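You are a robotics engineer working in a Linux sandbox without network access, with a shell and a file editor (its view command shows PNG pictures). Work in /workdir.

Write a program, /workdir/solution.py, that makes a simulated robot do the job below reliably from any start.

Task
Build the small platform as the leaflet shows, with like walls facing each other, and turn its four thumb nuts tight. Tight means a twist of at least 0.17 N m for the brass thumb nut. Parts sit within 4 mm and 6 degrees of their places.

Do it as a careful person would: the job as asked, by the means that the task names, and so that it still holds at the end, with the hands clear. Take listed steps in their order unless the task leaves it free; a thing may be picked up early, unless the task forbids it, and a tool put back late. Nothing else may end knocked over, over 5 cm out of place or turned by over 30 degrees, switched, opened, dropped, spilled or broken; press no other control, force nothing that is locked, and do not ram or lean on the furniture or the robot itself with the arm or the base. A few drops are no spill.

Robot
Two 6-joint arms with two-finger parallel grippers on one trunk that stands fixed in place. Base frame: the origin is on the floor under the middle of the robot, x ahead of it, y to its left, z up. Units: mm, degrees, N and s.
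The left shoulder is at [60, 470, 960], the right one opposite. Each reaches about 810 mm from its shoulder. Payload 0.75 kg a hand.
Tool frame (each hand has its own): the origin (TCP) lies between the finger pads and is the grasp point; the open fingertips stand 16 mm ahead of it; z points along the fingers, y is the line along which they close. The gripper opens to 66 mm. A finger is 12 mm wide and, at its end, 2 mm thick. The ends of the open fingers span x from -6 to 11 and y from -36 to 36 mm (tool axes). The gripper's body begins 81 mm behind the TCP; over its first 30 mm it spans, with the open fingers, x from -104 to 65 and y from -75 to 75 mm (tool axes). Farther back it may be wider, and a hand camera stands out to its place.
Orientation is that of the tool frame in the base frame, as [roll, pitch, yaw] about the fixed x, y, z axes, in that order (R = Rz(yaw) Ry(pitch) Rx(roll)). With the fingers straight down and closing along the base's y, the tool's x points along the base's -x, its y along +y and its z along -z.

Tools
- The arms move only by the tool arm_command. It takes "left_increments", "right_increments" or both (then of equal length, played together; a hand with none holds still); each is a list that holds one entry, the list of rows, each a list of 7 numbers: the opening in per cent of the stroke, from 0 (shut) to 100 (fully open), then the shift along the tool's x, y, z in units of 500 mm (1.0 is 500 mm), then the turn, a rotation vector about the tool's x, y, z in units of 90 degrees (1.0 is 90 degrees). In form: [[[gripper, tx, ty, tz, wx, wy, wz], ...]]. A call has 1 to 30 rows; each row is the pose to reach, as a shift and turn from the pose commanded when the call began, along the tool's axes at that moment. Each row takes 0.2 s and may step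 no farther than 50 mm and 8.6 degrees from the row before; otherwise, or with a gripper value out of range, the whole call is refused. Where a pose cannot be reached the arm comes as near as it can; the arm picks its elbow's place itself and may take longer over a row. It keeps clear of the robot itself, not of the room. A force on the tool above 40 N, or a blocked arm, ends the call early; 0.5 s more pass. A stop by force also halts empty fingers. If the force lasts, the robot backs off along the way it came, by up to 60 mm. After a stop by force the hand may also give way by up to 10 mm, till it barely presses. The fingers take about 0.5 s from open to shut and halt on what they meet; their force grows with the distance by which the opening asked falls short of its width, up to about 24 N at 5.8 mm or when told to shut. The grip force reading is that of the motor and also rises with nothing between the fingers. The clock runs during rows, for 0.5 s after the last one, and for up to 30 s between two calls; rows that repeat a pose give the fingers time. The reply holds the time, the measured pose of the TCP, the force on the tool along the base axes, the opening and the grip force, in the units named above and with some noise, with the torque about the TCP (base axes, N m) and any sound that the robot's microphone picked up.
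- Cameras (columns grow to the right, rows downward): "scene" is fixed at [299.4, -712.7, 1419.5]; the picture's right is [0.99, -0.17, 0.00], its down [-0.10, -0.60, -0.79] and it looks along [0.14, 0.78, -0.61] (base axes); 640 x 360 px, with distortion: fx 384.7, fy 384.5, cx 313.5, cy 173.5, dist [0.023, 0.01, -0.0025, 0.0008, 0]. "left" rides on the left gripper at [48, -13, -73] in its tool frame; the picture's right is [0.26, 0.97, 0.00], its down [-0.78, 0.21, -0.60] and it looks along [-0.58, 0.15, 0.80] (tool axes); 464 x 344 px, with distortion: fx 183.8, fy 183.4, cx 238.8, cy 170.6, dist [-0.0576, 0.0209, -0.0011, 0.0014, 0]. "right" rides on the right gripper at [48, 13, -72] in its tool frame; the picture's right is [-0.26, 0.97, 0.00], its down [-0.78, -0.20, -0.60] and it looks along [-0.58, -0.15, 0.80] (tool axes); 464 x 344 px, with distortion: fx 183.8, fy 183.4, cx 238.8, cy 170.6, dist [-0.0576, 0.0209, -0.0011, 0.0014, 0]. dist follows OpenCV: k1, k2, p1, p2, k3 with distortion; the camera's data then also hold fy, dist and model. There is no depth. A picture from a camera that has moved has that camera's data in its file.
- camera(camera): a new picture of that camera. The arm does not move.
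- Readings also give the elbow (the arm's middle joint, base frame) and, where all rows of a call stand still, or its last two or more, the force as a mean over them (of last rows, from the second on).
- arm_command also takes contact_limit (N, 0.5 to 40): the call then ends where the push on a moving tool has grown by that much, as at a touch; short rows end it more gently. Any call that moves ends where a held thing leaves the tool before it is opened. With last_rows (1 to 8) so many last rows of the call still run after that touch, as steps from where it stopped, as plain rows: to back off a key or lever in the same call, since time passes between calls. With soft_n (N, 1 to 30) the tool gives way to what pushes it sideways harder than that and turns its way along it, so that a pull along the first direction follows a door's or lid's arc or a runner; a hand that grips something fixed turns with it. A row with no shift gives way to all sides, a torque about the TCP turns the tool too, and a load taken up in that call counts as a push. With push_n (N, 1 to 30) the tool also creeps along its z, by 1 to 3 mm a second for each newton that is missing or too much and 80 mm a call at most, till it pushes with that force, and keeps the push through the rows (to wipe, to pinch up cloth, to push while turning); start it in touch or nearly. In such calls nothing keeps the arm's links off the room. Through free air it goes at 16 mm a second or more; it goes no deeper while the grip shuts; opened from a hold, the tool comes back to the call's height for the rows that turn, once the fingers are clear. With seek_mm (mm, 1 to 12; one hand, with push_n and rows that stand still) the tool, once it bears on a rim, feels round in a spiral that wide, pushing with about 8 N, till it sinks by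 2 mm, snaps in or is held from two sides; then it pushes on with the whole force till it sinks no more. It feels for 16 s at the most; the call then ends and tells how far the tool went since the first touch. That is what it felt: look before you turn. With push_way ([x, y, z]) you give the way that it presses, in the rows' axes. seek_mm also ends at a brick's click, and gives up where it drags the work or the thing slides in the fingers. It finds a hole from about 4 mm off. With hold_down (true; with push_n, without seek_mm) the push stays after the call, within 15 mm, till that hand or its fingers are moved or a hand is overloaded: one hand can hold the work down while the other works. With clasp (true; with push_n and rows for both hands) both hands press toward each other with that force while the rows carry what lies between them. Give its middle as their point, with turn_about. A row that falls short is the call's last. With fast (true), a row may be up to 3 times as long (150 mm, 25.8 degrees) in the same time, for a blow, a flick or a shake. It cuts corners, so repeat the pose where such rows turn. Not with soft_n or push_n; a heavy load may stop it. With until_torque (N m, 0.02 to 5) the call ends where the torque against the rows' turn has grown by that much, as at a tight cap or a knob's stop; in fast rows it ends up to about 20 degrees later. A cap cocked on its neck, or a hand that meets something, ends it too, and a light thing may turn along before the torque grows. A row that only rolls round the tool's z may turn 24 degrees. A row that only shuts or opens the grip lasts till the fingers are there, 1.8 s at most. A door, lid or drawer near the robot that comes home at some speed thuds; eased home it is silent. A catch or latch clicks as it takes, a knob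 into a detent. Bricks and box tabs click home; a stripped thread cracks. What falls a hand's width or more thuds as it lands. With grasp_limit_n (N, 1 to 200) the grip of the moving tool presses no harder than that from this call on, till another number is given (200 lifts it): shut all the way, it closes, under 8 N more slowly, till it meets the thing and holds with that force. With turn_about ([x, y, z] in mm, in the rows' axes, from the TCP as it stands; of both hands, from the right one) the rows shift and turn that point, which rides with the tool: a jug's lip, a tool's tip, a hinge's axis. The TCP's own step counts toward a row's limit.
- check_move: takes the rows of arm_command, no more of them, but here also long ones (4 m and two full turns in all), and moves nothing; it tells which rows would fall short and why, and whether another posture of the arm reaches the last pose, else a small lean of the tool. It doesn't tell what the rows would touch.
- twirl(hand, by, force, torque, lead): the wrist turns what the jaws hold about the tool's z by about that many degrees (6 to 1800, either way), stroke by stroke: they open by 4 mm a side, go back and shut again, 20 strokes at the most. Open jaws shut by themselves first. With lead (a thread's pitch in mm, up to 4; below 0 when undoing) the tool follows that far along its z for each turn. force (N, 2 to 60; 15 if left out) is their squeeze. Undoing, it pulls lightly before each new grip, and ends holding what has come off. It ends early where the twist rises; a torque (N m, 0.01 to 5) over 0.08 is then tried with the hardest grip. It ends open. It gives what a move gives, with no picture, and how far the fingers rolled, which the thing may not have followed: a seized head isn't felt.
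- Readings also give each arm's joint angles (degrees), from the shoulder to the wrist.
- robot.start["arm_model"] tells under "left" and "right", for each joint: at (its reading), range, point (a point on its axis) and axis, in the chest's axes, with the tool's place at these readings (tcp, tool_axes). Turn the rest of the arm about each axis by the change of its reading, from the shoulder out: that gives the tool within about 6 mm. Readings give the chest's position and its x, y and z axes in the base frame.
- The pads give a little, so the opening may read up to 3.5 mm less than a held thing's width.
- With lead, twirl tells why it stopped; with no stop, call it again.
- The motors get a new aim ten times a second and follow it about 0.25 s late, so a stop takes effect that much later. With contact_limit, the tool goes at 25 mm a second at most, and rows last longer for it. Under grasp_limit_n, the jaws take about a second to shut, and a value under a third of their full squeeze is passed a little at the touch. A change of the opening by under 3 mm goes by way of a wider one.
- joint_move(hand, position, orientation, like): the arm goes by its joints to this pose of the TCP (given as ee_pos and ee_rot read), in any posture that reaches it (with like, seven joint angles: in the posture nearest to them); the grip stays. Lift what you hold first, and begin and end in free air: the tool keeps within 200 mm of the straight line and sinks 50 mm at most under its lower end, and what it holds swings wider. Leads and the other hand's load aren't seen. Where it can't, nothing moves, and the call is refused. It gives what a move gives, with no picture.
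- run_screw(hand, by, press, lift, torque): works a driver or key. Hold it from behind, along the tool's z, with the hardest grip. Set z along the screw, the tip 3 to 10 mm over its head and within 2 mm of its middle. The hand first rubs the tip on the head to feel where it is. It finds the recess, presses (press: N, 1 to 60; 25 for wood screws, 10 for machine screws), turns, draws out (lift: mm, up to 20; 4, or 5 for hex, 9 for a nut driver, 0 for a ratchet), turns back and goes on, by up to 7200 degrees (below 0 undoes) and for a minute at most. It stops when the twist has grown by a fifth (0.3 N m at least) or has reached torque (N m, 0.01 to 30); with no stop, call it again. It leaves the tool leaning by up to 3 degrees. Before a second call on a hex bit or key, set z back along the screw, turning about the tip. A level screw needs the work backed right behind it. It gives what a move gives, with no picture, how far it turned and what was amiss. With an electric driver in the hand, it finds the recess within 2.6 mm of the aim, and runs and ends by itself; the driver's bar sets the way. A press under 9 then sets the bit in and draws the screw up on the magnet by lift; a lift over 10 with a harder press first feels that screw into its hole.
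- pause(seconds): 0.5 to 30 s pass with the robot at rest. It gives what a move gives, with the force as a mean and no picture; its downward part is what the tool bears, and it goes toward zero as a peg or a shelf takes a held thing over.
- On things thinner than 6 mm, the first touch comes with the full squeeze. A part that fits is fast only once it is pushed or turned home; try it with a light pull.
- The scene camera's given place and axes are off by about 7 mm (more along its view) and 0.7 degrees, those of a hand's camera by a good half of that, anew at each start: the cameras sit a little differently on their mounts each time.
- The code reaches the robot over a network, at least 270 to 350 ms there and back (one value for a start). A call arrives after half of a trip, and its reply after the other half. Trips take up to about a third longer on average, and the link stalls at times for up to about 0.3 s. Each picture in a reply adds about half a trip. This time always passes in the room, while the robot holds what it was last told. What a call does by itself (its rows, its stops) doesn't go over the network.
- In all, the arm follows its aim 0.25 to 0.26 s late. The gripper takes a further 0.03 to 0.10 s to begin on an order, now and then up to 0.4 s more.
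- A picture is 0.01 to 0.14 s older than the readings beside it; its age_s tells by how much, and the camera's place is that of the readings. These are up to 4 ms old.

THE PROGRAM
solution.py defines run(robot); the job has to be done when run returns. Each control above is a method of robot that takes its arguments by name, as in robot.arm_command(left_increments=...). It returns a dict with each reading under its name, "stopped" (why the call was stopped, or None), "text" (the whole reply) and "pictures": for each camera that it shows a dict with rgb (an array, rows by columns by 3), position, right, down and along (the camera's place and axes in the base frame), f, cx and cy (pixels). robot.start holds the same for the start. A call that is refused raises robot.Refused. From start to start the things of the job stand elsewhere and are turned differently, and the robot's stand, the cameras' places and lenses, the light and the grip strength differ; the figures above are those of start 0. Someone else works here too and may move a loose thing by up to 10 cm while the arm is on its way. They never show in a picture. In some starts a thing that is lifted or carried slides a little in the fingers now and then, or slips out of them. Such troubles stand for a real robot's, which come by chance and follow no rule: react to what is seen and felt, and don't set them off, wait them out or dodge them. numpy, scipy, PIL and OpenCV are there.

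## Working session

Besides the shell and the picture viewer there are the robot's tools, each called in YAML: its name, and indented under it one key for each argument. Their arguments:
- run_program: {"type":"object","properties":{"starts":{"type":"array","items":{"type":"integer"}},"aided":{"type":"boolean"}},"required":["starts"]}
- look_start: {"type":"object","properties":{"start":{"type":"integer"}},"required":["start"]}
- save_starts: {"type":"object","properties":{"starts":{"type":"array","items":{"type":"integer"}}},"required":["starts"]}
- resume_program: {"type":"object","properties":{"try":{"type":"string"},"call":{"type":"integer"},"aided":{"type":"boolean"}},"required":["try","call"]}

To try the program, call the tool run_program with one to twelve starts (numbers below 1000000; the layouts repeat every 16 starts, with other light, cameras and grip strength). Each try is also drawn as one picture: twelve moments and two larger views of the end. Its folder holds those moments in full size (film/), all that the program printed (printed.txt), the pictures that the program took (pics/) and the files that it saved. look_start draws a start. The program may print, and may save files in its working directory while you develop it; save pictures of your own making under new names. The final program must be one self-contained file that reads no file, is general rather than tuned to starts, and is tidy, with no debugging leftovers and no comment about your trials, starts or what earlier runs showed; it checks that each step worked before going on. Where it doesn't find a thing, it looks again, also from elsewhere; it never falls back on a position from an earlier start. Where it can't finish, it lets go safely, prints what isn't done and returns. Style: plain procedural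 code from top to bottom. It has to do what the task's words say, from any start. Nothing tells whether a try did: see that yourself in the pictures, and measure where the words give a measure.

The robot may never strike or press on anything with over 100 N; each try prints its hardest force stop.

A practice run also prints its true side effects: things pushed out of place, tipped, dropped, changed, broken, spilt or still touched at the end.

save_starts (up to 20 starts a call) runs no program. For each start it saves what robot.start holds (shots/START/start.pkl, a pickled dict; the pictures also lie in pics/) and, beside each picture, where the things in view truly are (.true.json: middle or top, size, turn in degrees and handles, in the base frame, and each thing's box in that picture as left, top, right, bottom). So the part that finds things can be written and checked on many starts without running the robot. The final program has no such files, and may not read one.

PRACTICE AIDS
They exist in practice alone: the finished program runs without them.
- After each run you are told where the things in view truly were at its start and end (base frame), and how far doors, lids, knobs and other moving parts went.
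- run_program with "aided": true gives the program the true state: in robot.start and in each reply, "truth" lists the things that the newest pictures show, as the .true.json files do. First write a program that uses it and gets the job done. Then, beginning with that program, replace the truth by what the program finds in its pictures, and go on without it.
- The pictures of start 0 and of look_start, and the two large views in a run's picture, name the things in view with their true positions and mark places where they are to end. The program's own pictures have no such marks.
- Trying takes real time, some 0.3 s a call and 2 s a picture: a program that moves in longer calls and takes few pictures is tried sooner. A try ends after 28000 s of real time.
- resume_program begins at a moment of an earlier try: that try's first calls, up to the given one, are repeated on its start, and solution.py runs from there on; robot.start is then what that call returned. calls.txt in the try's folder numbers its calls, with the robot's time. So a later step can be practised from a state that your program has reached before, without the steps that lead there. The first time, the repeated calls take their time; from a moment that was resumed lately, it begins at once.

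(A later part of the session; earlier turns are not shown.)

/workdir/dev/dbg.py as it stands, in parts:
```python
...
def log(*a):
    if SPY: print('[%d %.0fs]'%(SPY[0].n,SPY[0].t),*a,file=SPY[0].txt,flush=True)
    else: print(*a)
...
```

```bash
cd /workdir; for s in 0 1 4 13; do ls -l --time-style=full-iso runs/022_start$s/{solution.py,log.txt,film.png} runs/022_start$s/ck_00*  | awk '{print $7,$9}' | cut -c1-8,19- | tr '\n' ' '; echo; done; sed -i "s/'taken'))/'taken','stops so far'))/" dev/dbg.py; grep -v -E "CHECKPOINT|nudge|awkward" runs/022_start0/log.txt | sed 's/np.float64//g; s/  */ /g' | cut -c1-170 | head -135
```

```text
15:48:15 runs/022_start0/ck_0057_go.pkl 15:49:22 runs/022_start0/ck_0076_go.pkl 15:50:22 runs/022_start0/ck_0094_go.pkl 00:00:00 runs/022_start0/film.png 16:29:05 runs/022_start0/log.txt 15:46:11 runs/022_start0/solution.py 
15:48:10 runs/022_start1/ck_0057_go.pkl 15:49:18 runs/022_start1/ck_0072_go.pkl 15:50:14 runs/022_start1/ck_0088_go.pkl 00:00:00 runs/022_start1/film.png 16:10:59 runs/022_start1/log.txt 15:46:09 runs/022_start1/solution.py 
15:48:16 runs/022_start4/ck_0057_go.pkl 15:49:21 runs/022_start4/ck_0073_go.pkl 15:50:15 runs/022_start4/ck_0092_go.pkl 00:00:00 runs/022_start4/film.png 16:03:45 runs/022_start4/log.txt 15:46:11 runs/022_start4/solution.py 
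15:49:41 runs/022_start13/ck_0087_go.pkl 00:00:00 runs/022_start13/film.png 16:07:17 runs/022_start13/log.txt 15:46:08 runs/022_start13/solution.py 
[57 114s] calibrated 0.8417647733876996
[57 114s] found plate [ 566.8 -275.6 756. ] rv[0. 0. 1.6] 0.83
[57 114s] found rack [530.9 383.5 740. ] rv[0. 0. 0.8] 0.81
[57 114s] panels [(16.333333333333332), (25.166666666666664), (75.33333333333333), (84.5)]
[57 114s] found post [ 458.6 -139.1 740. ] rv[ 0. 0. -36.3] 0.85
[57 114s] found post [ 380.6 -179.8 740. ] rv[0. 0. 2.5] 0.82
[57 114s] found post [460.2 -1.7 740. ] rv[ 0. 0. -16.1] 0.81
[57 114s] found post [ 698.5 -184.6 740. ] rv[ 0. 0. 20.3] 0.81
[57 114s] found nut [ 553.7 -143.9 740. ] rv[0. 0. 0.] 0.81
[57 114s] found nut [446.2 164.5 740. ] rv[0. 0. 0.] 0.8
[57 114s] found nut [536.3 -80.3 740. ] rv[0. 0. 0.] 0.8
[57 114s] found nut [440.2 97.1 740. ] rv[0. 0. 0.] 0.78
[57 114s] calibrated 0.7952739530055065
[57 114s] pull plan 22.5 [[540.0, 72.0], [457.0, 134.0], [324.0, 136.0]] [419.3 133.6 740. ] rv[ 0. 0. 43.7]
[59 145s] pick post left 20 [459.6 -1.5 740. ] rv[ 0. 0. -15.2] 0.81 [1.3 0.3 0. ] rv[0. 0. 0.8] T(-3.0 0.4 0.0 y-15 t0)
[64 154s] shut 24.7 [0.34 0.08 0.15]
[66 156s] grip 0.84 [ 0.1 0.2 -1.4] rv[ 0.3 0.3 -0.2] gap 24.7 T(-3.3 0.4 1.3 y-15 t1)
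[68 163s] grip 0.89 [ 0.1 -0. -0. ] rv[ 0.1 -0. 0.1] gap 24.7 T(-4.4 1.2 1.1 y-22 t0)
[71 168s] down 6 [-3.39 2.38 3.63] [-0.1 0.3 0.9]
[72 170s] down -3 [1.53 0.7 1.1 ] [-3.5 2.2 12.9]
[73 170s] grip 0.9 [-0.3 -0. -0.1] rv[0.2 2.6 0.2] gap 24.7 T(-4.3 1.3 1.4 y-22 t2)
[76 174s] put [390. 340. 740.] rv[ 0. 0. -21.9] stands 0.88 [-1.7 1.1 0. ] rv[ 0. 0. -0.1]
[76 174s] pull plan 21.0 [[540.0, 72.0], [457.0, 134.0], [324.0, 136.0]] [419.3 133.6 740. ] rv[ 0. 0. 43.7]
[79 190s] pick post right 0 [ 380.4 -179.9 740. ] rv[0. 0. 2.2] 0.82 [1.8 0.3 0. ] rv[0. 0. 0.] T(-1.8 0.5 0.0 y93 t0)
[82 196s] shut 24.9 [0.28 0.64 0.56]
[84 198s] grip 0.9 [ 0.3 0.8 -0.5] rv[ 0.7 1. -0.3] gap 24.9 T(-1.7 0.8 -0.0 y92 t1)
[86 204s] grip 0.84 [ 1. 0.3 -1.3] rv[ 0. -0.3 -0.2] gap 24.9 T(-3.3 1.1 2.6 y146 t1)
[88 208s] down 6 [-0.06 0.01 5.12] [-0.3 -0.3 0.5]
[89 210s] down -3 [1.82 1.63 2.09] [ 0. 1. 10.]
[90 216s] wiggle [1.78 2.01 1.99] [ 0. -0.4 5.5]
[91 216s] grip 0.82 [-0.3 -0. 0.2] rv[-0.6 1.1 -0. ] gap 24.9 T(-4.0 1.6 1.9 y145 t0)
[94 221s] put [370. -20. 740.] rv[ 0. 0. 55.5] stands 0.82 [ 2.2 -0.7 0. ] rv[ 0. 0. -0.7]
[94 221s] pull plan 21.0 [[540.0, 72.0], [474.0, 129.0], [324.0, 135.0]] [419.6 133.2 740. ] rv[ 0. 0. 43.7]
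[97 238s] pick nut left 0 [445.9 164.3 740. ] rv[ 0. 0. -30.] 0.81 [ 0.9 -0.1 0. ] rv[0. 0. 0.] T(-4.4 0.8 0.0 y-175 t0)
[101 245s] shut 22.8 [ 0.16 -0.44 0.54]
[103 247s] grip 0.89 [-0.9 0.1 0.5] rv[-0. -2.9 -0. ] gap 22.7 T(-2.5 0.2 -0.6 y-175 t0)
[105 253s] grip 0.87 [-0. 0. 0.4] rv[-0. -1. -0.] gap 22.7 T(-2.3 0.4 -0.7 y-180 t3)
[107 257s] down 6 [-1.84 0.82 4.5 ] [ 0.8 -1.1 0.7]
[108 259s] down -3 [ 0.21 0.5 -1.37] [-4.6 0.6 7.9]
[109 259s] grip 0.71 [ 0.3 -0.1 0.2] rv[ 0.1 -2.2 0. ] gap 22.7 T(-2.6 0.2 -1.6 y-179 t1)
[112 263s] put [390. 440. 740.] rv[ 0. 0. -35.6] stands 0.9 [-1.5 0.1 0. ] rv[0. 0. 0.]
[112 263s] pull plan 19.5 [[540.0, 72.0], [474.0, 129.0], [324.0, 135.0]] [419.6 133.2 740. ] rv[ 0. 0. 43.7]
[114 278s] pick nut left 0 [440. 96.8 740. ] rv[ 0. 0. -60.] 0.82 [0.6 0.1 0. ] rv[0. 0. 0.] T(-4.5 0.4 0.0 y90 t0)
[117 284s] shut 23.1 [-0.63 0.24 -1.15]
[119 287s] grip 0.89 [-0.8 -0.2 0.2] rv[-0.1 -4. -0. ] gap 23.1 T(-2.8 -1.3 -1.1 y90 t0)
[121 294s] grip 0.9 [0.2 0.2 0.4] rv[ 0. -1. 0.] gap 23.1 T(-3.2 2.7 -0.4 y-152 t4)
[122 297s] down 6 [ 1.45 -0.65 5.77] [-1.3 0.8 0.9]
[123 299s] down -3 [-0.9 0.77 -1.51] [-2.7 2.6 10.4]
[124 299s] grip 0.79 [0.1 0.1 0.5] rv[-0. -1.1 -0. ] gap 23.1 T(-4.0 2.9 -2.0 y-152 t0)
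[127 303s] put [370. 280. 740.] rv[ 0. 0. 58.1] stands 0.9 [-1.9 1.3 0. ] rv[0. 0. 0.]
[127 303s] pull plan 17.9 [[540.0, 72.0], [455.0, 130.0], [324.0, 137.0]] [419.4 133.3 740. ] rv[ 0. 0. 42.9]
[129 314s] base 303 0.87 [-0.1 -0.2 0. ] rv[0. 0. 0.1]
[136 327s] pull left 11 gap 5.3
[137 332s] leg [3.37 1.68 0.28] 5.3 [ 7. -4.5 -0.2]
[138 338s] leg [5.96 2.29 0.9 ] 5.0 [ 5.4 -3.9 0.1]
[146 352s] locate left 3 0.88 [427. 131.5 740. ] rv[ 0. 0. 41.3] moved [-1.6 -4. 0. ] rv[ 0. 0. -1.6] T(-4.0 0.5 0.0 y131 t0)
[146 352s] plan post [(0.0), (2.0), (4.6), (10.5)]
[148 362s] pick post left 0 [388.9 341.7 740. ] rv[ 0. 0. -22.] 0.86 [ 0.5 -0.4 0. ] rv[0. 0. 0.2] T(-3.8 0.1 0.0 y-22 t0)
[150 367s] shut 24.8 [-1.1 2.57 2.03]
[152 369s] grip 0.89 [ 0.3 1.4 -1.3] rv[-0.3 0.3 0.5] gap 24.8 T(-3.8 0.9 1.6 y-22 t0)
[154 373s] grip 0.9 [-0.1 0. 0.1] rv[-0.1 0.2 -0.3] gap 24.8 T(-3.4 1.0 1.2 y-49 t0)
[154 373s] base 186 0.89 [-0.4 0.1 0. ] rv[0. 0. 0.2]
[156 378s] touch [ 0.45 -0.49 -1.33] [ 0.8 -0.2 0.8]
[157 384s] wiggle [ 0.34 0.77 -4.91] [ 3.5 -3.3 -0.3]
[159 385s] grip 0.9 [-0. 0. 0.] rv[-0.1 -0.1 -0.3] gap 24.8 T(-2.9 0.7 0.9 y-48 t0)
[159 385s] in -7.052320925081176 [ 2. -1.6 -0.3]
[160 389s] down 77 [ 0.07 0.68 75.74] [ 1.1 -0.6 0.7]
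[161 391s] down 41 [-0.26 0.17 39.45] [ 0.5 -0.4 -0.7]
[162 394s] down 6 [-0.53 0.37 4.58] [-0.5 0.3 0.5]
[163 395s] down -3 [ 0.49 -0.05 0.84] [-0.4 0.4 9.7]
[164 395s] grip 0.93 [ 0.1 0. -0.3] rv[ 0.1 -0.5 -0.1] gap 24.8 T(-2.9 0.4 1.1 y-49 t0)
[172 411s] locate left 3 0.86 [426.6 131.7 740. ] rv[ 0. 0. 41.4] moved [0.2 0.3 0. ] rv[ 0. 0. -0.] T(-4.4 0.7 0.0 y131 t0)
[172 411s] inspect post 0.82 [-0.14 0.31 0.26] T(-3.6 1.3 0.3 y-49 t0)
[172 411s] plan post [(2.0), (4.6), (10.5)]
[174 420s] pick post left 20 [371.8 -18.6 740. ] rv[ 0. 0. -35.1] 0.86 [ 0.5 -1. 0. ] rv[0. 0. 0.9] T(-3.4 0.3 0.0 y145 t0)
[177 426s] shut 24.5 [-0.51 0.44 0.92]
[179 428s] grip 0.9 [ 0.5 0.1 -2. ] rv[ 0.3 0.7 -0. ] gap 24.5 T(-4.1 0.6 1.8 y145 t1)
[181 433s] grip 0.95 [ 0.2 -0. -0.2] rv[ 0.1 -0.2 0.2] gap 24.5 T(-3.8 0.9 0.7 y131 t0)
[181 433s] base 65 0.89 [-0.1 -0.3 0. ] rv[ 0. 0. -0.]
[183 438s] touch [ 0.76 -0.76 -2.05] [ 0.5 -1.1 1.3]
[184 444s] wiggle [-0.22 1.12 -5.41] [ 4.3 -2.9 -0.2]
[186 445s] grip 0.96 [ 0. -0. 0.] rv[-0.1 -0.2 0.1] gap 24.5 T(-3.2 1.0 1.3 y131 t0)
[186 445s] in -6.732777080163714 [ 3.8 -3.6 -0.9]
[187 448s] down 77 [-0.67 0.2 75.3 ] [0.3 0.1 1. ]
[188 451s] down 40 [-0.69 0.27 38.23] [ 0.1 0.5 -0.4]
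[189 453s] down 6 [-0.63 0.85 4.97] [ 0.3 -0.2 0.1]
[190 455s] down -3 [0.34 0.07 1.02] [0. 0.5 5.4]
[191 455s] grip 0.92 [-0.2 0. 0. ] rv[-0.1 0. -0.3] gap 24.5 T(-3.6 0.3 1.1 y131 t0)
[199 471s] locate left 3 0.84 [426.9 131.7 740. ] rv[ 0. 0. 41.4] moved [0.3 0.1 0. ] rv[ 0. 0. -0.] T(-4.1 0.7 0.0 y131 t0)
[199 471s] inspect post 0.81 [ 0.77 -0.16 0.15] T(-3.0 0.5 0.2 y131 t0)
[199 471s] plan post [(4.6), (10.5)]
[202 484s] pick post right 30 [ 458.5 -139. 740. ] rv[ 0. 0. 53.7] 0.84 [ 1.5 -0.5 0. ] rv[ 0. 0. -1.3] T(-2.2 1.9 0.0 y53 t0)
[205 490s] shut 24.7 [-0.78 0.62 -1.03]
[207 493s] grip 0.86 [-0.2 0.7 -1.6] rv[-0.7 -0.1 0.7] gap 24.7 T(-2.8 0.8 0.8 y54 t1)
[209 497s] grip 0.88 [ 0.6 0.1 -0.4] rv[-0.4 -0.2 -0.5] gap 24.7 T(-3.1 -0.1 2.2 y42 t1)
[209 497s] base 201 0.84 [0.9 0.5 0. ] rv[0. 0. 0.4]
[211 501s] touch [-0.87 0.07 -6.4 ] [0. 0.3 0.7]
[213 503s] grip 0.87 [-0.1 0. 0.1] rv[-0.2 0.1 -0.2] gap 24.7 T(-2.9 0.8 2.4 y42 t1)
[213 503s] in -6.6213708241321 [ 0.5 1.2 -1.6]
[214 506s] down 77 [-0.55 -0.65 76.14] [ 0. -0.7 0.8]
[215 508s] down 41 [-0.33 -0.66 40.23] [-0.2 -0.1 1.5]
[216 511s] down 6 [-1.67 -0.91 4.94] [-0.9 0.2 0.7]
[217 513s] down -3 [-1.09 -0.19 1.84] [-6. -7. 9.2]
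[218 519s] wiggle [1.04 0.92 1.74] [-6.1 -8.5 3.9]
[219 519s] grip 0.8 [-0.3 0. -0. ] rv[ 0.1 -0.3 -0.4] gap 24.7 T(-3.6 1.2 1.9 y41 t1)
[227 534s] locate right 3 0.77 [428. 132.4 740. ] rv[ 0. 0. 42.1] moved [ 0.4 -0.8 0. ] rv[0. 0. 0.3] T(-4.0 1.4 0.0 y132 t0)
[227 534s] inspect post 0.82 [ 0.04 -0.25 0.74] T(-3.7 0.8 0.7 y41 t0)
[227 534s] plan post [(10.4)]
[229 544s] pick post right 40 [ 698.9 -183.7 740. ] rv[ 0. 0. 20.4] 0.88 [ 0.5 -0. 0. ] rv[ 0. 0. -0.3] T(-3.6 1.4 0.0 y110 t0)
[232 550s] shut 24.6 [ 0.56 -2.62 0.55]
[234 552s] grip 0.8 [ 0.8 -1.5 0.1] rv[-0.6 -0.8 -0.2] gap 24.6 T(-4.0 1.6 -0.5 y110 t1)
[236 558s] grip 0.79 [ 0. -0.4 0.2] rv[-0.1 0.5 0.2] gap 24.6 T(-3.5 0.2 2.7 y132 t1)
[236 558s] base 264 0.84 [ 0.1 -1.3 0. ] rv[0. 0. 0.3]
[239 564s] touch [-0.88 0.77 -4.4 ] [0.6 1.6 0.9]
[241 565s] grip 0.81 [-0. -0. -0.] rv[0.1 0.1 0.1] gap 24.6 T(-3.2 0.1 2.8 y132 t1)
[241 565s] in -5.180293807578323 [1.1 3.7 0.1]
[242 569s] down 79 [-1.94 0.37 77.75] [ 1.5 2.3 -0.3]
[243 572s] down 43 [-1.85 0.39 43.27] [-0.1 1.8 0.6]
[244 574s] down 8 [-2.38 0.68 9.2 ] [0.8 1.1 1.2]
[245 577s] down -3 [-1.43 2.6 2.81] [-0.4 0. 4.4]
[246 583s] wiggle [-1.48 2.48 2.91] [-1.8 -3.5 1.4]
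[247 583s] grip 0.84 [-0.4 0. 0.5] rv[ 0.1 -0.2 -0.4] gap 24.6 T(-4.3 1.2 2.8 y132 t1)
[248 585s] down -3 [-0.75 2.57 2.79] [-1.2 -2.5 5. ]
[249 591s] wiggle [-0.85 2.29 2.89] [-0.9 -5.1 2. ]
[250 591s] grip 0.82 [ 0.1 0.1 -0.2] rv[ 0.1 -0.2 -0.1] gap 24.6 T(-4.1 1.5 3.0 y132 t0)
[251 594s] down -3 [-0.58 2.61 2.92] [-2.9 -6. 2.2]
[252 600s] wiggle [-1.04 3.18 2.69] [-1.2 -2.9 1.6]
[253 600s] grip 0.8 [ 0. -0. -0.] rv[ 0. -0.3 -0.1] gap 24.6 T(-4.2 1.7 2.7 y132 t0)
[254 603s] down -3 [-0.36 3.75 2.56] [-1.3 0.7 9.8]
[255 609s] wiggle [-1.53 3.16 2.87] [-1.1 -1.8 1.2]
[256 609s] grip 0.81 [ 0. 0. -0.2] rv[ 0.2 -0.3 -0. ] gap 24.6 T(-3.9 1.4 3.0 y132 t0)
[256 609s] TROUBLE in seat the post does not go all the way down
[264 630s] locate left 3 0.83 [426.2 132.3 740. ] rv[ 0. 0. 42.6] moved [-1.4 2.5 0. ] rv[0. 0. 0.2] T(-3.8 0.3 0.0 y133 t0)
[267 641s] grip 0.82 [ 0.3 -0.2 -0.1] rv[-0.3 -0.7 0.5] gap 24.6 T(-3.3 -0.3 2.6 y132 t1)
[267 641s] base 250 0.82 [ 0.3 -0.9 0. ] rv[0. 0. 0.5]
```

```bash
cd /workdir
cat > dev/lg.sh <<'E'
#!/bin/sh
# lg.sh run from to
awk -v a=$2 -v b=$3 '{n=substr($1,2)+0} n>=a && n<=b' /workdir/runs/$1/log.txt | grep -v -E "CHECKPOINT|nudge|awkward${4:+|$4}" | sed 's/np.float64//g; s/  */ /g; s/\[ /[/g; s/ \]/]/g; s/ [0-9]*s\]/]/' | cut -c1-170
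E
chmod +x dev/lg.sh; dev/lg.sh 022_start4 248 290; echo; dev/lg.sh 022_start1 215 256
```

```text
[248] down 22 [-1.54 -0.31 21.17] [0.5 1. 1.2]
[249] down 6 [-1.7 -0.92 4.2] [-2.3 -2. 0.2]
[250] down -3 [-0.56 -0.14 -0.11] [-3.4 -4.8 4.5]
[251] grip 0.94 [-0.3 0. -0.4] rv[0.3 -0.8 0.1] gap 24.5 T(-5.8 0.2 0.3 y82 t1)
[259] locate right 3 0.85 [350.4 8.2 740.] rv[0. 0. 81.9] moved [-0. 0. 0.] rv[0. 0. -0.1] T(-4.6 0.2 0.0 y82 t0)
[259] inspect post 0.83 [-0.11 0.39 0.42] T(-5.4 -0.1 0.4 y82 t0)
[259] plan panel [(0.0), (5.4)]
[262] pick panel left 0 [531.3 246. 748.] rv[0. 0. -13.9] 0.77 [-8.2 -0.8 0.] rv[0. 0. 0.5] T(-12.9 1.2 0.5 y-14 t0)
[265] shut 4.3 [0.3 0.15 0.59]
[267] grip 0.42 [0.3 -0.3 0.7] rv[-0.1 0.6 -0.5] gap 4.3 T(-13.6 1.3 -0.0 y-13 t1)
[269] grip 0.67 [-0.5 -0.1 0.5] rv[-0.1 0. 0.5] gap 4.3 T(-12.0 0.5 0.6 y-9 t1)
[269] base 220 0.83 [-0. -0.4 0.] rv[0. 0. -0.3]
[276] touch [-1.07 -2.96 -3.15] [0.1 -1.9 1.3]
[278] grip 0.75 [-0.5 0. -0.1] rv[0. -3.9 0.3] gap 4.6 T(-10.9 0.8 -0.6 y-9 t6)
[278] in -4.970317140356997 [-0.2 -2.2 7.3]
[279] down 56 [-13.61 -9.02 60.88] [-7.3 1.8 8.9]
[280] wiggle [-13.32 -9.12 60.59] [-1.3 -3.1 4.3]
[281] down 26 [-15.4 -14.35 49.34] [-11.6 5.8 28.1]
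[282] wiggle [-13.66 -9.94 49.39] [-2.6 -2.6 3.9]
[283] down 14 [-10.02 -14.79 43.21] [-10.9 7. 28.4]
[284] wiggle [-9.98 -8.68 43.38] [-0.7 -4.3 3.9]
[285] down 8 [-6.22 -12.93 38.11] [-10.7 7.6 28.6]
[286] wiggle [-5.62 -6.9 38.95] [0.6 -4.2 2.9]
[287] down 6 [-3.3 -10.09 35.82] [-10.5 8.9 28.6]
[288] wiggle [-3.06 -5.74 36.76] [1.5 -5.7 2.8]
[288] TROUBLE in seat the panel does not go all the way down

[215] wiggle [-1.43 -4.46 0.69] [1.2 -4. 2.4]
[216] wiggle [-1.25 -4.47 -1.26] [1.7 -4.7 1.]
[218] grip 0.71 [1.5 0.2 -0.1] rv[0.1 -1.8 -1.2] gap 4.1 T(-5.6 -5.2 5.4 y-5 t8)
[218] base 262 0.89 [-0.5 -0.1 0.] rv[0. 0. 0.1]
[225] touch [-0.23 -2.46 -2.25] [0.3 -0.8 6.5]
[227] grip 0.85 [1.6 0.6 -0.1] rv[0.3 -0.4 0.7] gap 4.1 T(-9.1 -3.9 5.2 y-6 t10)
[227] in -2.2422483745145882 [-1.4 -0.8 8.8]
[229] grip 0.73 [-2.1 -0.2 1.4] rv[-0. -1.3 -1.] gap 4.1 T(-6.6 -4.9 3.9 y-6 t9)
[229] base 273 0.9 [-0.1 -0. 0.] rv[0. 0. -0.]
[236] touch [-0.62 -2.79 -2.43] [-0.3 -0.8 5.6]
[238] grip 0.87 [1.6 0.5 -0.1] rv[0.1 -1.4 1.] gap 4.1 T(-7.3 -4.7 3.3 y-6 t10)
[238] in -3.1701276087983388 [-1.6 -0.8 8.1]
[240] grip 0.72 [-2.5 -0.3 1.4] rv[-0.2 -2.3 -0.6] gap 4.1 T(-3.6 -4.7 2.4 y-5 t8)
[240] base 315 0.91 [0.1 -0. 0.] rv[0. 0. -0.]
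[247] touch [-1.01 -2.66 -3.84] [-0.2 -1.9 1.5]
[249] grip 0.88 [-2.2 0.7 -0.7] rv[0.1 -1.1 0.7] gap 4.1 T(-1.5 -4.7 2.1 y-6 t9)
[249] in -5.429856439423702 [-0.1 -2.5 6.6]
[250] down 56 [-15.93 -8.66 63.96] [-8.7 1.5 13.2]
[251] wiggle [-13.52 -8.46 64.66] [-3.3 -2.9 4.1]
[252] down 30 [-18.25 -14.59 55.23] [-11.9 4.1 34.5]
[253] wiggle [-15.32 -8.89 54.79] [-4.9 -3.6 3.4]
[254] STOPPED arm_command stopped in row 9 (left hand): the force on the tool passed its limit at 42 N (the readings are from after the stop); the commanded pose is now t
[254] TEXT stops so far: 1, the hardest at 42 N
[254] TEXT stopped in row 9 (left hand): the force on the tool passed its limit at 42 N (the readings are from after the stop); the commanded pose is now the measured one
[255] TEXT stops so far: 1, the hardest at 42 N
[255] TROUBLE in seat the left arm was stopped: stopped in row 9 (left hand): the force on the tool passed its limit at 42 N (the readings are from after the stop); the c
[256] TEXT stops so far: 1, the hardest at 42 N
```

```bash
cd /workdir; wc -l src/*.py dev/*.py; ls runs | tail -20
```

```text
   171 src/p1_geometry.py
   123 src/p2_motion.py
   326 src/p3_vision.py
   143 src/p4_finding.py
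   265 src/p5_room.py
   183 src/p6_handling.py
   117 src/p7_seating.py
   227 src/p8_plan.py
   170 src/p9_job.py
    22 dev/a1.py
    33 dev/a2.py
    31 dev/a3.py
    21 dev/a4.py
    36 dev/a5.py
     3 dev/b1.py
    15 dev/b2.py
     8 dev/b3.py
    16 dev/b4.py
     6 dev/b5.py
     2 dev/blob.py
    40 dev/c1.py
    11 dev/c2.py
    66 dev/dbg.py
     8 dev/ed.py
    30 dev/kin.py
    59 dev/lib.py
    15 dev/mont.py
    19 dev/tile.py
   114 dev/vis0.py
    23 dev/x1.py
    38 dev/x2.py
    25 dev/x3.py
    23 dev/x4.py
    28 dev/x5.py
     7 dev/x6.py
    13 dev/x7.py
    12 dev/x8.py
    16 dev/xa.py
    34 dev/xlib.py
  2499 total
010_start3
010_start4
010_start5
010_start6
010_start7
011_start9
012_start9
013_start9
014_start9
015_start9
016_start9
017_start9
018_start9
019_start9
020_start9
021_start9
022_start0
022_start1
022_start13
022_start4
```

```bash
cd /workdir; cat src/p1_geometry.py src/p2_motion.py
```

```text
"""Builds the small platform: posts, white walls, black walls, top plate, thumb nuts.

The hand cameras find every part by fitting a model of its edges, and the same fits calibrate the
arms. The loose base is drawn to where the hands can work on it. Units: mm, radians, N.
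"""
import cv2
import numpy as np
from scipy.ndimage import median_filter, minimum_filter1d
from scipy.optimize import least_squares, linear_sum_assignment
from scipy.spatial.transform import Rotation
from scipy.stats import theilslopes

DEG = np.pi / 180
X, Y, Z = np.eye(3)

# ---------------------------------------------------------------- the kit

TABLE = 740.0
ROD_AT, ROD_TOP = 67.5, 129.0
BASE_TOP, POCKET_FLOOR = 14.0, 10.0
POST_TOP = POCKET_FLOOR + 100.0
PLATE_TOP = POST_TOP + 6.0
THREAD_TOP = PLATE_TOP + 6.0
CORNERS = np.array([[1, 1, 0], [-1, 1, 0], [-1, -1, 0], [1, -1, 0]], float)
# Half length, half width and height. A thing's origin is the middle of its underside.
SIZE = {"base": (90, 90, BASE_TOP), "post": (12.5, 12.5, 100), "panel": (60, 2.4, 95), "plate": (80, 80, 6),
        "nut": (12, 12, 16), "rack": (50, 85, 30), "rest": (60, 60, 16), "rod": (3, 3, ROD_TOP),
        "platform": (80, 80, PLATE_TOP), "fingers": (0, 0, 0)}

# ---------------------------------------------------------------- the arms

SHOULDER = {"left": np.array([60.0, 470, 960]), "right": np.array([60.0, -470, 960])}
UPPER_ARM, FOREARM, HAND, ELBOW_BEND = 305.85, 300.0, 199.75, 11.23 * DEG
WRIST_REACH = 598.0
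JOINT_LOW = np.array([-120, -60, 20, -100, 8, -166]) * DEG
JOINT_HIGH = np.array([120, 69, 165, 100, 118, 166]) * DEG
FINGERTIP, STROKE = 16.0, 66.2


class Trouble(Exception):
    """A step did not work out."""


# ---------------------------------------------------------------- poses

def turn(axis, angle):
    """Rotation matrix about a unit axis."""
    k = np.array([[0, -axis[2], axis[1]], [axis[2], 0, -axis[0]], [-axis[1], axis[0], 0]])
    return np.eye(3) + np.sin(angle) * k + (1 - np.cos(angle)) * k @ k


def unit(v):
    return v / (np.linalg.norm(v, axis=-1, keepdims=True) + 1e-12)


def from_rotvec(v):
    return turn(unit(v), np.linalg.norm(v))


def to_rotvec(R):
    return Rotation.from_matrix(R[:3, :3]).as_rotvec()


def pose(R, p):
    T = np.eye(4)
    T[:3, :3], T[:3, 3] = R, p
    return T


def flat(x, y, yaw=0.0, z=TABLE):
    return pose(turn(Z, yaw), [x, y, z])


def inverse(T):
    return pose(T[:3, :3].T, -T[:3, 3] @ T[:3, :3])


def apply(T, points):
    return np.asarray(points) @ T[:3, :3].T + T[:3, 3]


def shifted(T, by):
    return pose(T[:3, :3], T[:3, 3] + by)


def twisted(T, twist, pivot=(0, 0, 0)):
    """T shifted by twist[:3] and turned by twist[3:] about a point given in its own frame."""
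    R, point = from_rotvec(twist[3:]), apply(T, pivot)
    return pose(R, point + twist[:3] - R @ point) @ T


def yaw_of(T):
    return np.arctan2(T[1, 0], T[0, 0])


def lean_of(T):
    """Angle between a frame's z axis and the plumb line."""
    return np.arccos(min(1.0, abs(T[2, 2])))


def wrap(angle, period=2 * np.pi):
    return (angle + period / 2) % period - period / 2


# ---------------------------------------------------------------- kinematics

def forward(shoulder, q):
    waist = turn(Z, q[0])
    elbow = shoulder + waist @ turn(Y, q[1] + ELBOW_BEND) @ Z * UPPER_ARM
    forearm = waist @ turn(Y, q[1] + q[2])
    R = forearm @ turn(Z, q[3]) @ turn(Y, q[4]) @ turn(Z, q[5])
    return pose(R, elbow + forearm[:, 2] * FOREARM + R[:, 2] * HAND)


def backward(shoulder, T):
    """Joint angles for a tool pose; out of reach, those of the stretched arm."""
    wrist = T[:3, 3] - T[:3, 2] * HAND - shoulder
    waist = np.arctan2(wrist[1], wrist[0])
    elbow = np.arccos(np.clip((wrist @ wrist - UPPER_ARM ** 2 - FOREARM ** 2) / (2 * UPPER_ARM * FOREARM), -1, 1))
    upper = (np.arctan2(np.hypot(wrist[0], wrist[1]), wrist[2])
             - np.arctan2(FOREARM * np.sin(elbow), UPPER_ARM + FOREARM * np.cos(elbow)))
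    M = (turn(Z, waist) @ turn(Y, upper + elbow)).T @ T[:3, :3]
    return np.array([waist, upper - ELBOW_BEND, elbow + ELBOW_BEND, np.arctan2(M[1, 2], M[0, 2]),
                     np.arccos(np.clip(M[2, 2], -1, 1)), np.arctan2(M[2, 1], -M[2, 0])])


def tool_at(arm, q=None):
    """Where the tool truly is at these joint readings, or at the present ones."""
    return forward(arm["shoulder"], (arm["q"] if q is None else q) + arm["offsets"])


def joints_for(arm, T):
    """The joint readings at which the tool truly is at T."""
    return backward(arm["shoulder"], T) - arm["offsets"]


def reachable(arm, T):
    q = joints_for(arm, T)
    return bool(np.all((q > JOINT_LOW) & (q < JOINT_HIGH)))


def stretch(arm, T):
    """How far the wrist is from the shoulder."""
    return np.linalg.norm(apply(T, -Z * HAND) - arm["shoulder"])


def pointing(heading, tilt=0.0, roll=0.0):
    """Tool axes with the fingers down, swung out by tilt towards heading; the camera is on the near side."""
    return turn(Z, heading) @ turn(Y, np.pi - tilt) @ turn(Z, roll)


def heading_to(arm, point):
    return np.arctan2(point[1] - arm["shoulder"][1], point[0] - arm["shoulder"][0])


def hand_on(arm, point, pad, roll=0.0):
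    """The most upright tool pose that brings a point of the pads to a point in the room."""
    for tilt in range(60):
        R = pointing(heading_to(arm, point), tilt * DEG, roll)
        if stretch(arm, pose(R, point - R @ pad)) < WRIST_REACH:
            break
    return pose(R, point - R @ pad)


def around_shoulder(arm, inward, radius, z, tilt=0.0, roll=0.0):
    """A tool pose given by its bearing from the shoulder, counted towards the other arm."""
    heading = inward * arm["side"]
    place = arm["shoulder"] * [1, 1, 0] + turn(Z, heading) @ X * radius + Z * z
    return pose(pointing(heading, tilt, roll), place)


# ---------------------------------------------------------------- moving a soft arm

# How far each joint's aim must lead before friction lets the joint follow.
FRICTION = np.array([0.27, 0.75, 0.5, 0.25, 0.25, 0.4]) * DEG


def new_arm(robot, name):
    side = 1 if name == "right" else -1
    axes = np.array([[-0.256 * side, 0.967, 0], [-0.7755, -0.2052 * side, -0.597], [-0.577, -0.1527 * side, 0.802]])
    arm = {"robot": robot, "name": name, "side": side, "shoulder": SHOULDER[name].copy(), "offsets": np.zeros(6),
           "mount": pose(Rotation.from_matrix(axes.T).as_matrix(), [48, 13 * side, -72]),
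           "bias": np.zeros(6), "opening": STROKE, "held": None, "grip": None, "aim": None}
    take_readings(arm, robot.start)
    return arm


def take_readings(arm, reply):
    """Notes a reply's readings; the finer position reading polishes the joint angles."""
    name, side = arm["name"], arm["side"]
    q = np.delete(reply[name + "_joint angles"], 2) * [side, 1, 1, side, 1, side] * DEG
    place = forward(SHOULDER[name], q)[:3, 3]
    J = np.array([forward(SHOULDER[name], q + step)[:3, 3] - place for step in np.eye(6) * 0.01 * DEG]).T * 100
    arm["q"] = q + np.linalg.solve(J.T @ J + np.eye(6), J.T @ (reply[name + "_ee_pos"] - place)) * DEG
    arm["gap"] = reply[name + "_finger_gap"]
    arm["force"] = np.array(reply[name + "_wrist_force"])
    arm["torque"] = np.array(reply[name + "_ft_torque"])
    if arm["held"]:
        arm["held"]["T"] = tool_at(arm) @ arm["grip"]


def aim_for(arm, q):
    """The aim under which the joints, sagging but without friction, would rest at q."""
    fore = np.sin(q[1] + q[2])
    outward = forward(arm["shoulder"], q)[:3, 2] @ turn(Z, q[0])[:, 0]
    sag = np.array([0, 0.9 * np.sin(q[1] + ELBOW_BEND) + 0.65 * fore, 0.58 * fore + 0.35 * outward, 0, 0, 0]) * DEG
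    return q - sag + arm["bias"]


def relax(arm):
    """Aims the arm at where it is, which also makes its aim known again after a call that set its own."""
    arm["aim"] = aim_for(arm, arm["q"])
    T = forward(SHOULDER[arm["name"]], arm["aim"])
    like = np.insert(arm["aim"] * [arm["side"], 1, 1, arm["side"], 1, arm["side"]] / DEG, 2, 0)
    angles = Rotation.from_matrix(T[:3, :3]).as_euler("xyz", degrees=True)
    take_readings(arm, arm["robot"].joint_move(hand=arm["name"], position=T[:3, 3].tolist(),
                                               orientation=angles.tolist(), like=like.tolist()))


def send(arm, aims):
    """Plays joint aims, one a row."""
    shoulder, percent = SHOULDER[arm["name"]], float(np.clip(100 * arm["opening"] / STROKE, 0, 100))
    for first in range(0, len(aims), 30):
        chunk, back = aims[first:first + 30], inverse(forward(shoulder, arm["aim"]))
        steps = [back @ forward(shoulder, aim) for aim in chunk]
        rows = [[percent] + (step[:3, 3] / 500).tolist() + (to_rotvec(step) / (90 * DEG)).tolist() for step in steps]
        reply = arm["robot"].arm_command(**{arm["name"] + "_increments": [rows]})
        arm["aim"] = chunk[-1]
        take_readings(arm, reply)
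        if reply["stopped"]:
            relax(arm)
            raise Trouble(f"the {arm['name']} arm was stopped: {reply['stopped']}")


def follow(arm, path):
    """Leads the joints along a path of readings, each aim ahead by the friction of the joints that move."""
    path = np.array([arm["q"]] + list(path))
    aims = []
    for k in range(1, len(path)):
        way = path[min(k + 1, len(path) - 1)] - path[max(k - 3, 0)]
        aims.append(aim_for(arm, path[k]) + FRICTION * np.clip(way / (0.12 * DEG), -1, 1))
    send(arm, in_short_rows(arm, aims) + aims[-1:])


def in_short_rows(arm, aims):
    """The aims, with more put in between wherever a step is longer than a row may be."""
    rows = [arm["aim"]]
    for aim in aims:
        last = rows[-1]
        step = inverse(forward(arm["shoulder"], last)) @ forward(arm["shoulder"], aim)
        count = 1 + int(max(np.linalg.norm(step[:3, 3]) / 47, np.linalg.norm(to_rotvec(step)) / (8.3 * DEG)))
        rows += list(np.linspace(last, aim, count + 1)[1:])
    return rows[1:]


def line(arm, start, end, pace):
    """Joint path for a straight tool path, pace mm a row."""
    shift, rotvec = end[:3, 3] - start[:3, 3], to_rotvec(end[:3, :3] @ start[:3, :3].T)
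    count = 1 + int(max(np.linalg.norm(shift) / pace, np.linalg.norm(rotvec) / (6 * DEG)))
    return [joints_for(arm, twisted(start, np.r_[shift, rotvec] * k / count)) for k in range(1, count + 1)]


def arc(arm, start, end):
    """Joint path straight between two postures, easing into its end."""
    probes = [tool_at(arm, q) for q in np.linspace(start, end, 9)]
    steps = [inverse(a) @ b for a, b in zip(probes, probes[1:])]
    count = 1 + int(8 * max(max(np.linalg.norm(s[:3, 3]) / 40, np.linalg.norm(to_rotvec(s)) / (7.5 * DEG))
                            for s in steps))
    return [start + (end - start) * k / count for k in list(range(1, count)) + [count - 0.3, count]]


def move(arm, T, pace=15.0):
    follow(arm, line(arm, tool_at(arm), T, pace))


def wiggle(arm, T, radius):
    """Aims round T in a spiral that swells and fades."""
    phases = np.linspace(0, 1, 26)[1:]
    sizes = radius * np.sqrt(np.sin(np.pi * phases) + 1e-9)
    follow(arm, [joints_for(arm, shifted(T, turn(Z, 6.3 * np.pi * phase) @ X * size))
                 for phase, size in zip(phases, sizes)])


def roll_by(arm, angle):
    """Turns the last joint alone."""
    steps = np.linspace(0, angle, 2 + int(abs(angle) / (23 * DEG)))[1:]
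    send(arm, [arm["aim"] + np.eye(6)[5] * step for step in steps])


def open_to(arm, gap):
    arm["opening"] = gap
    send(arm, [aim_for(arm, arm["q"])] * 2)
```

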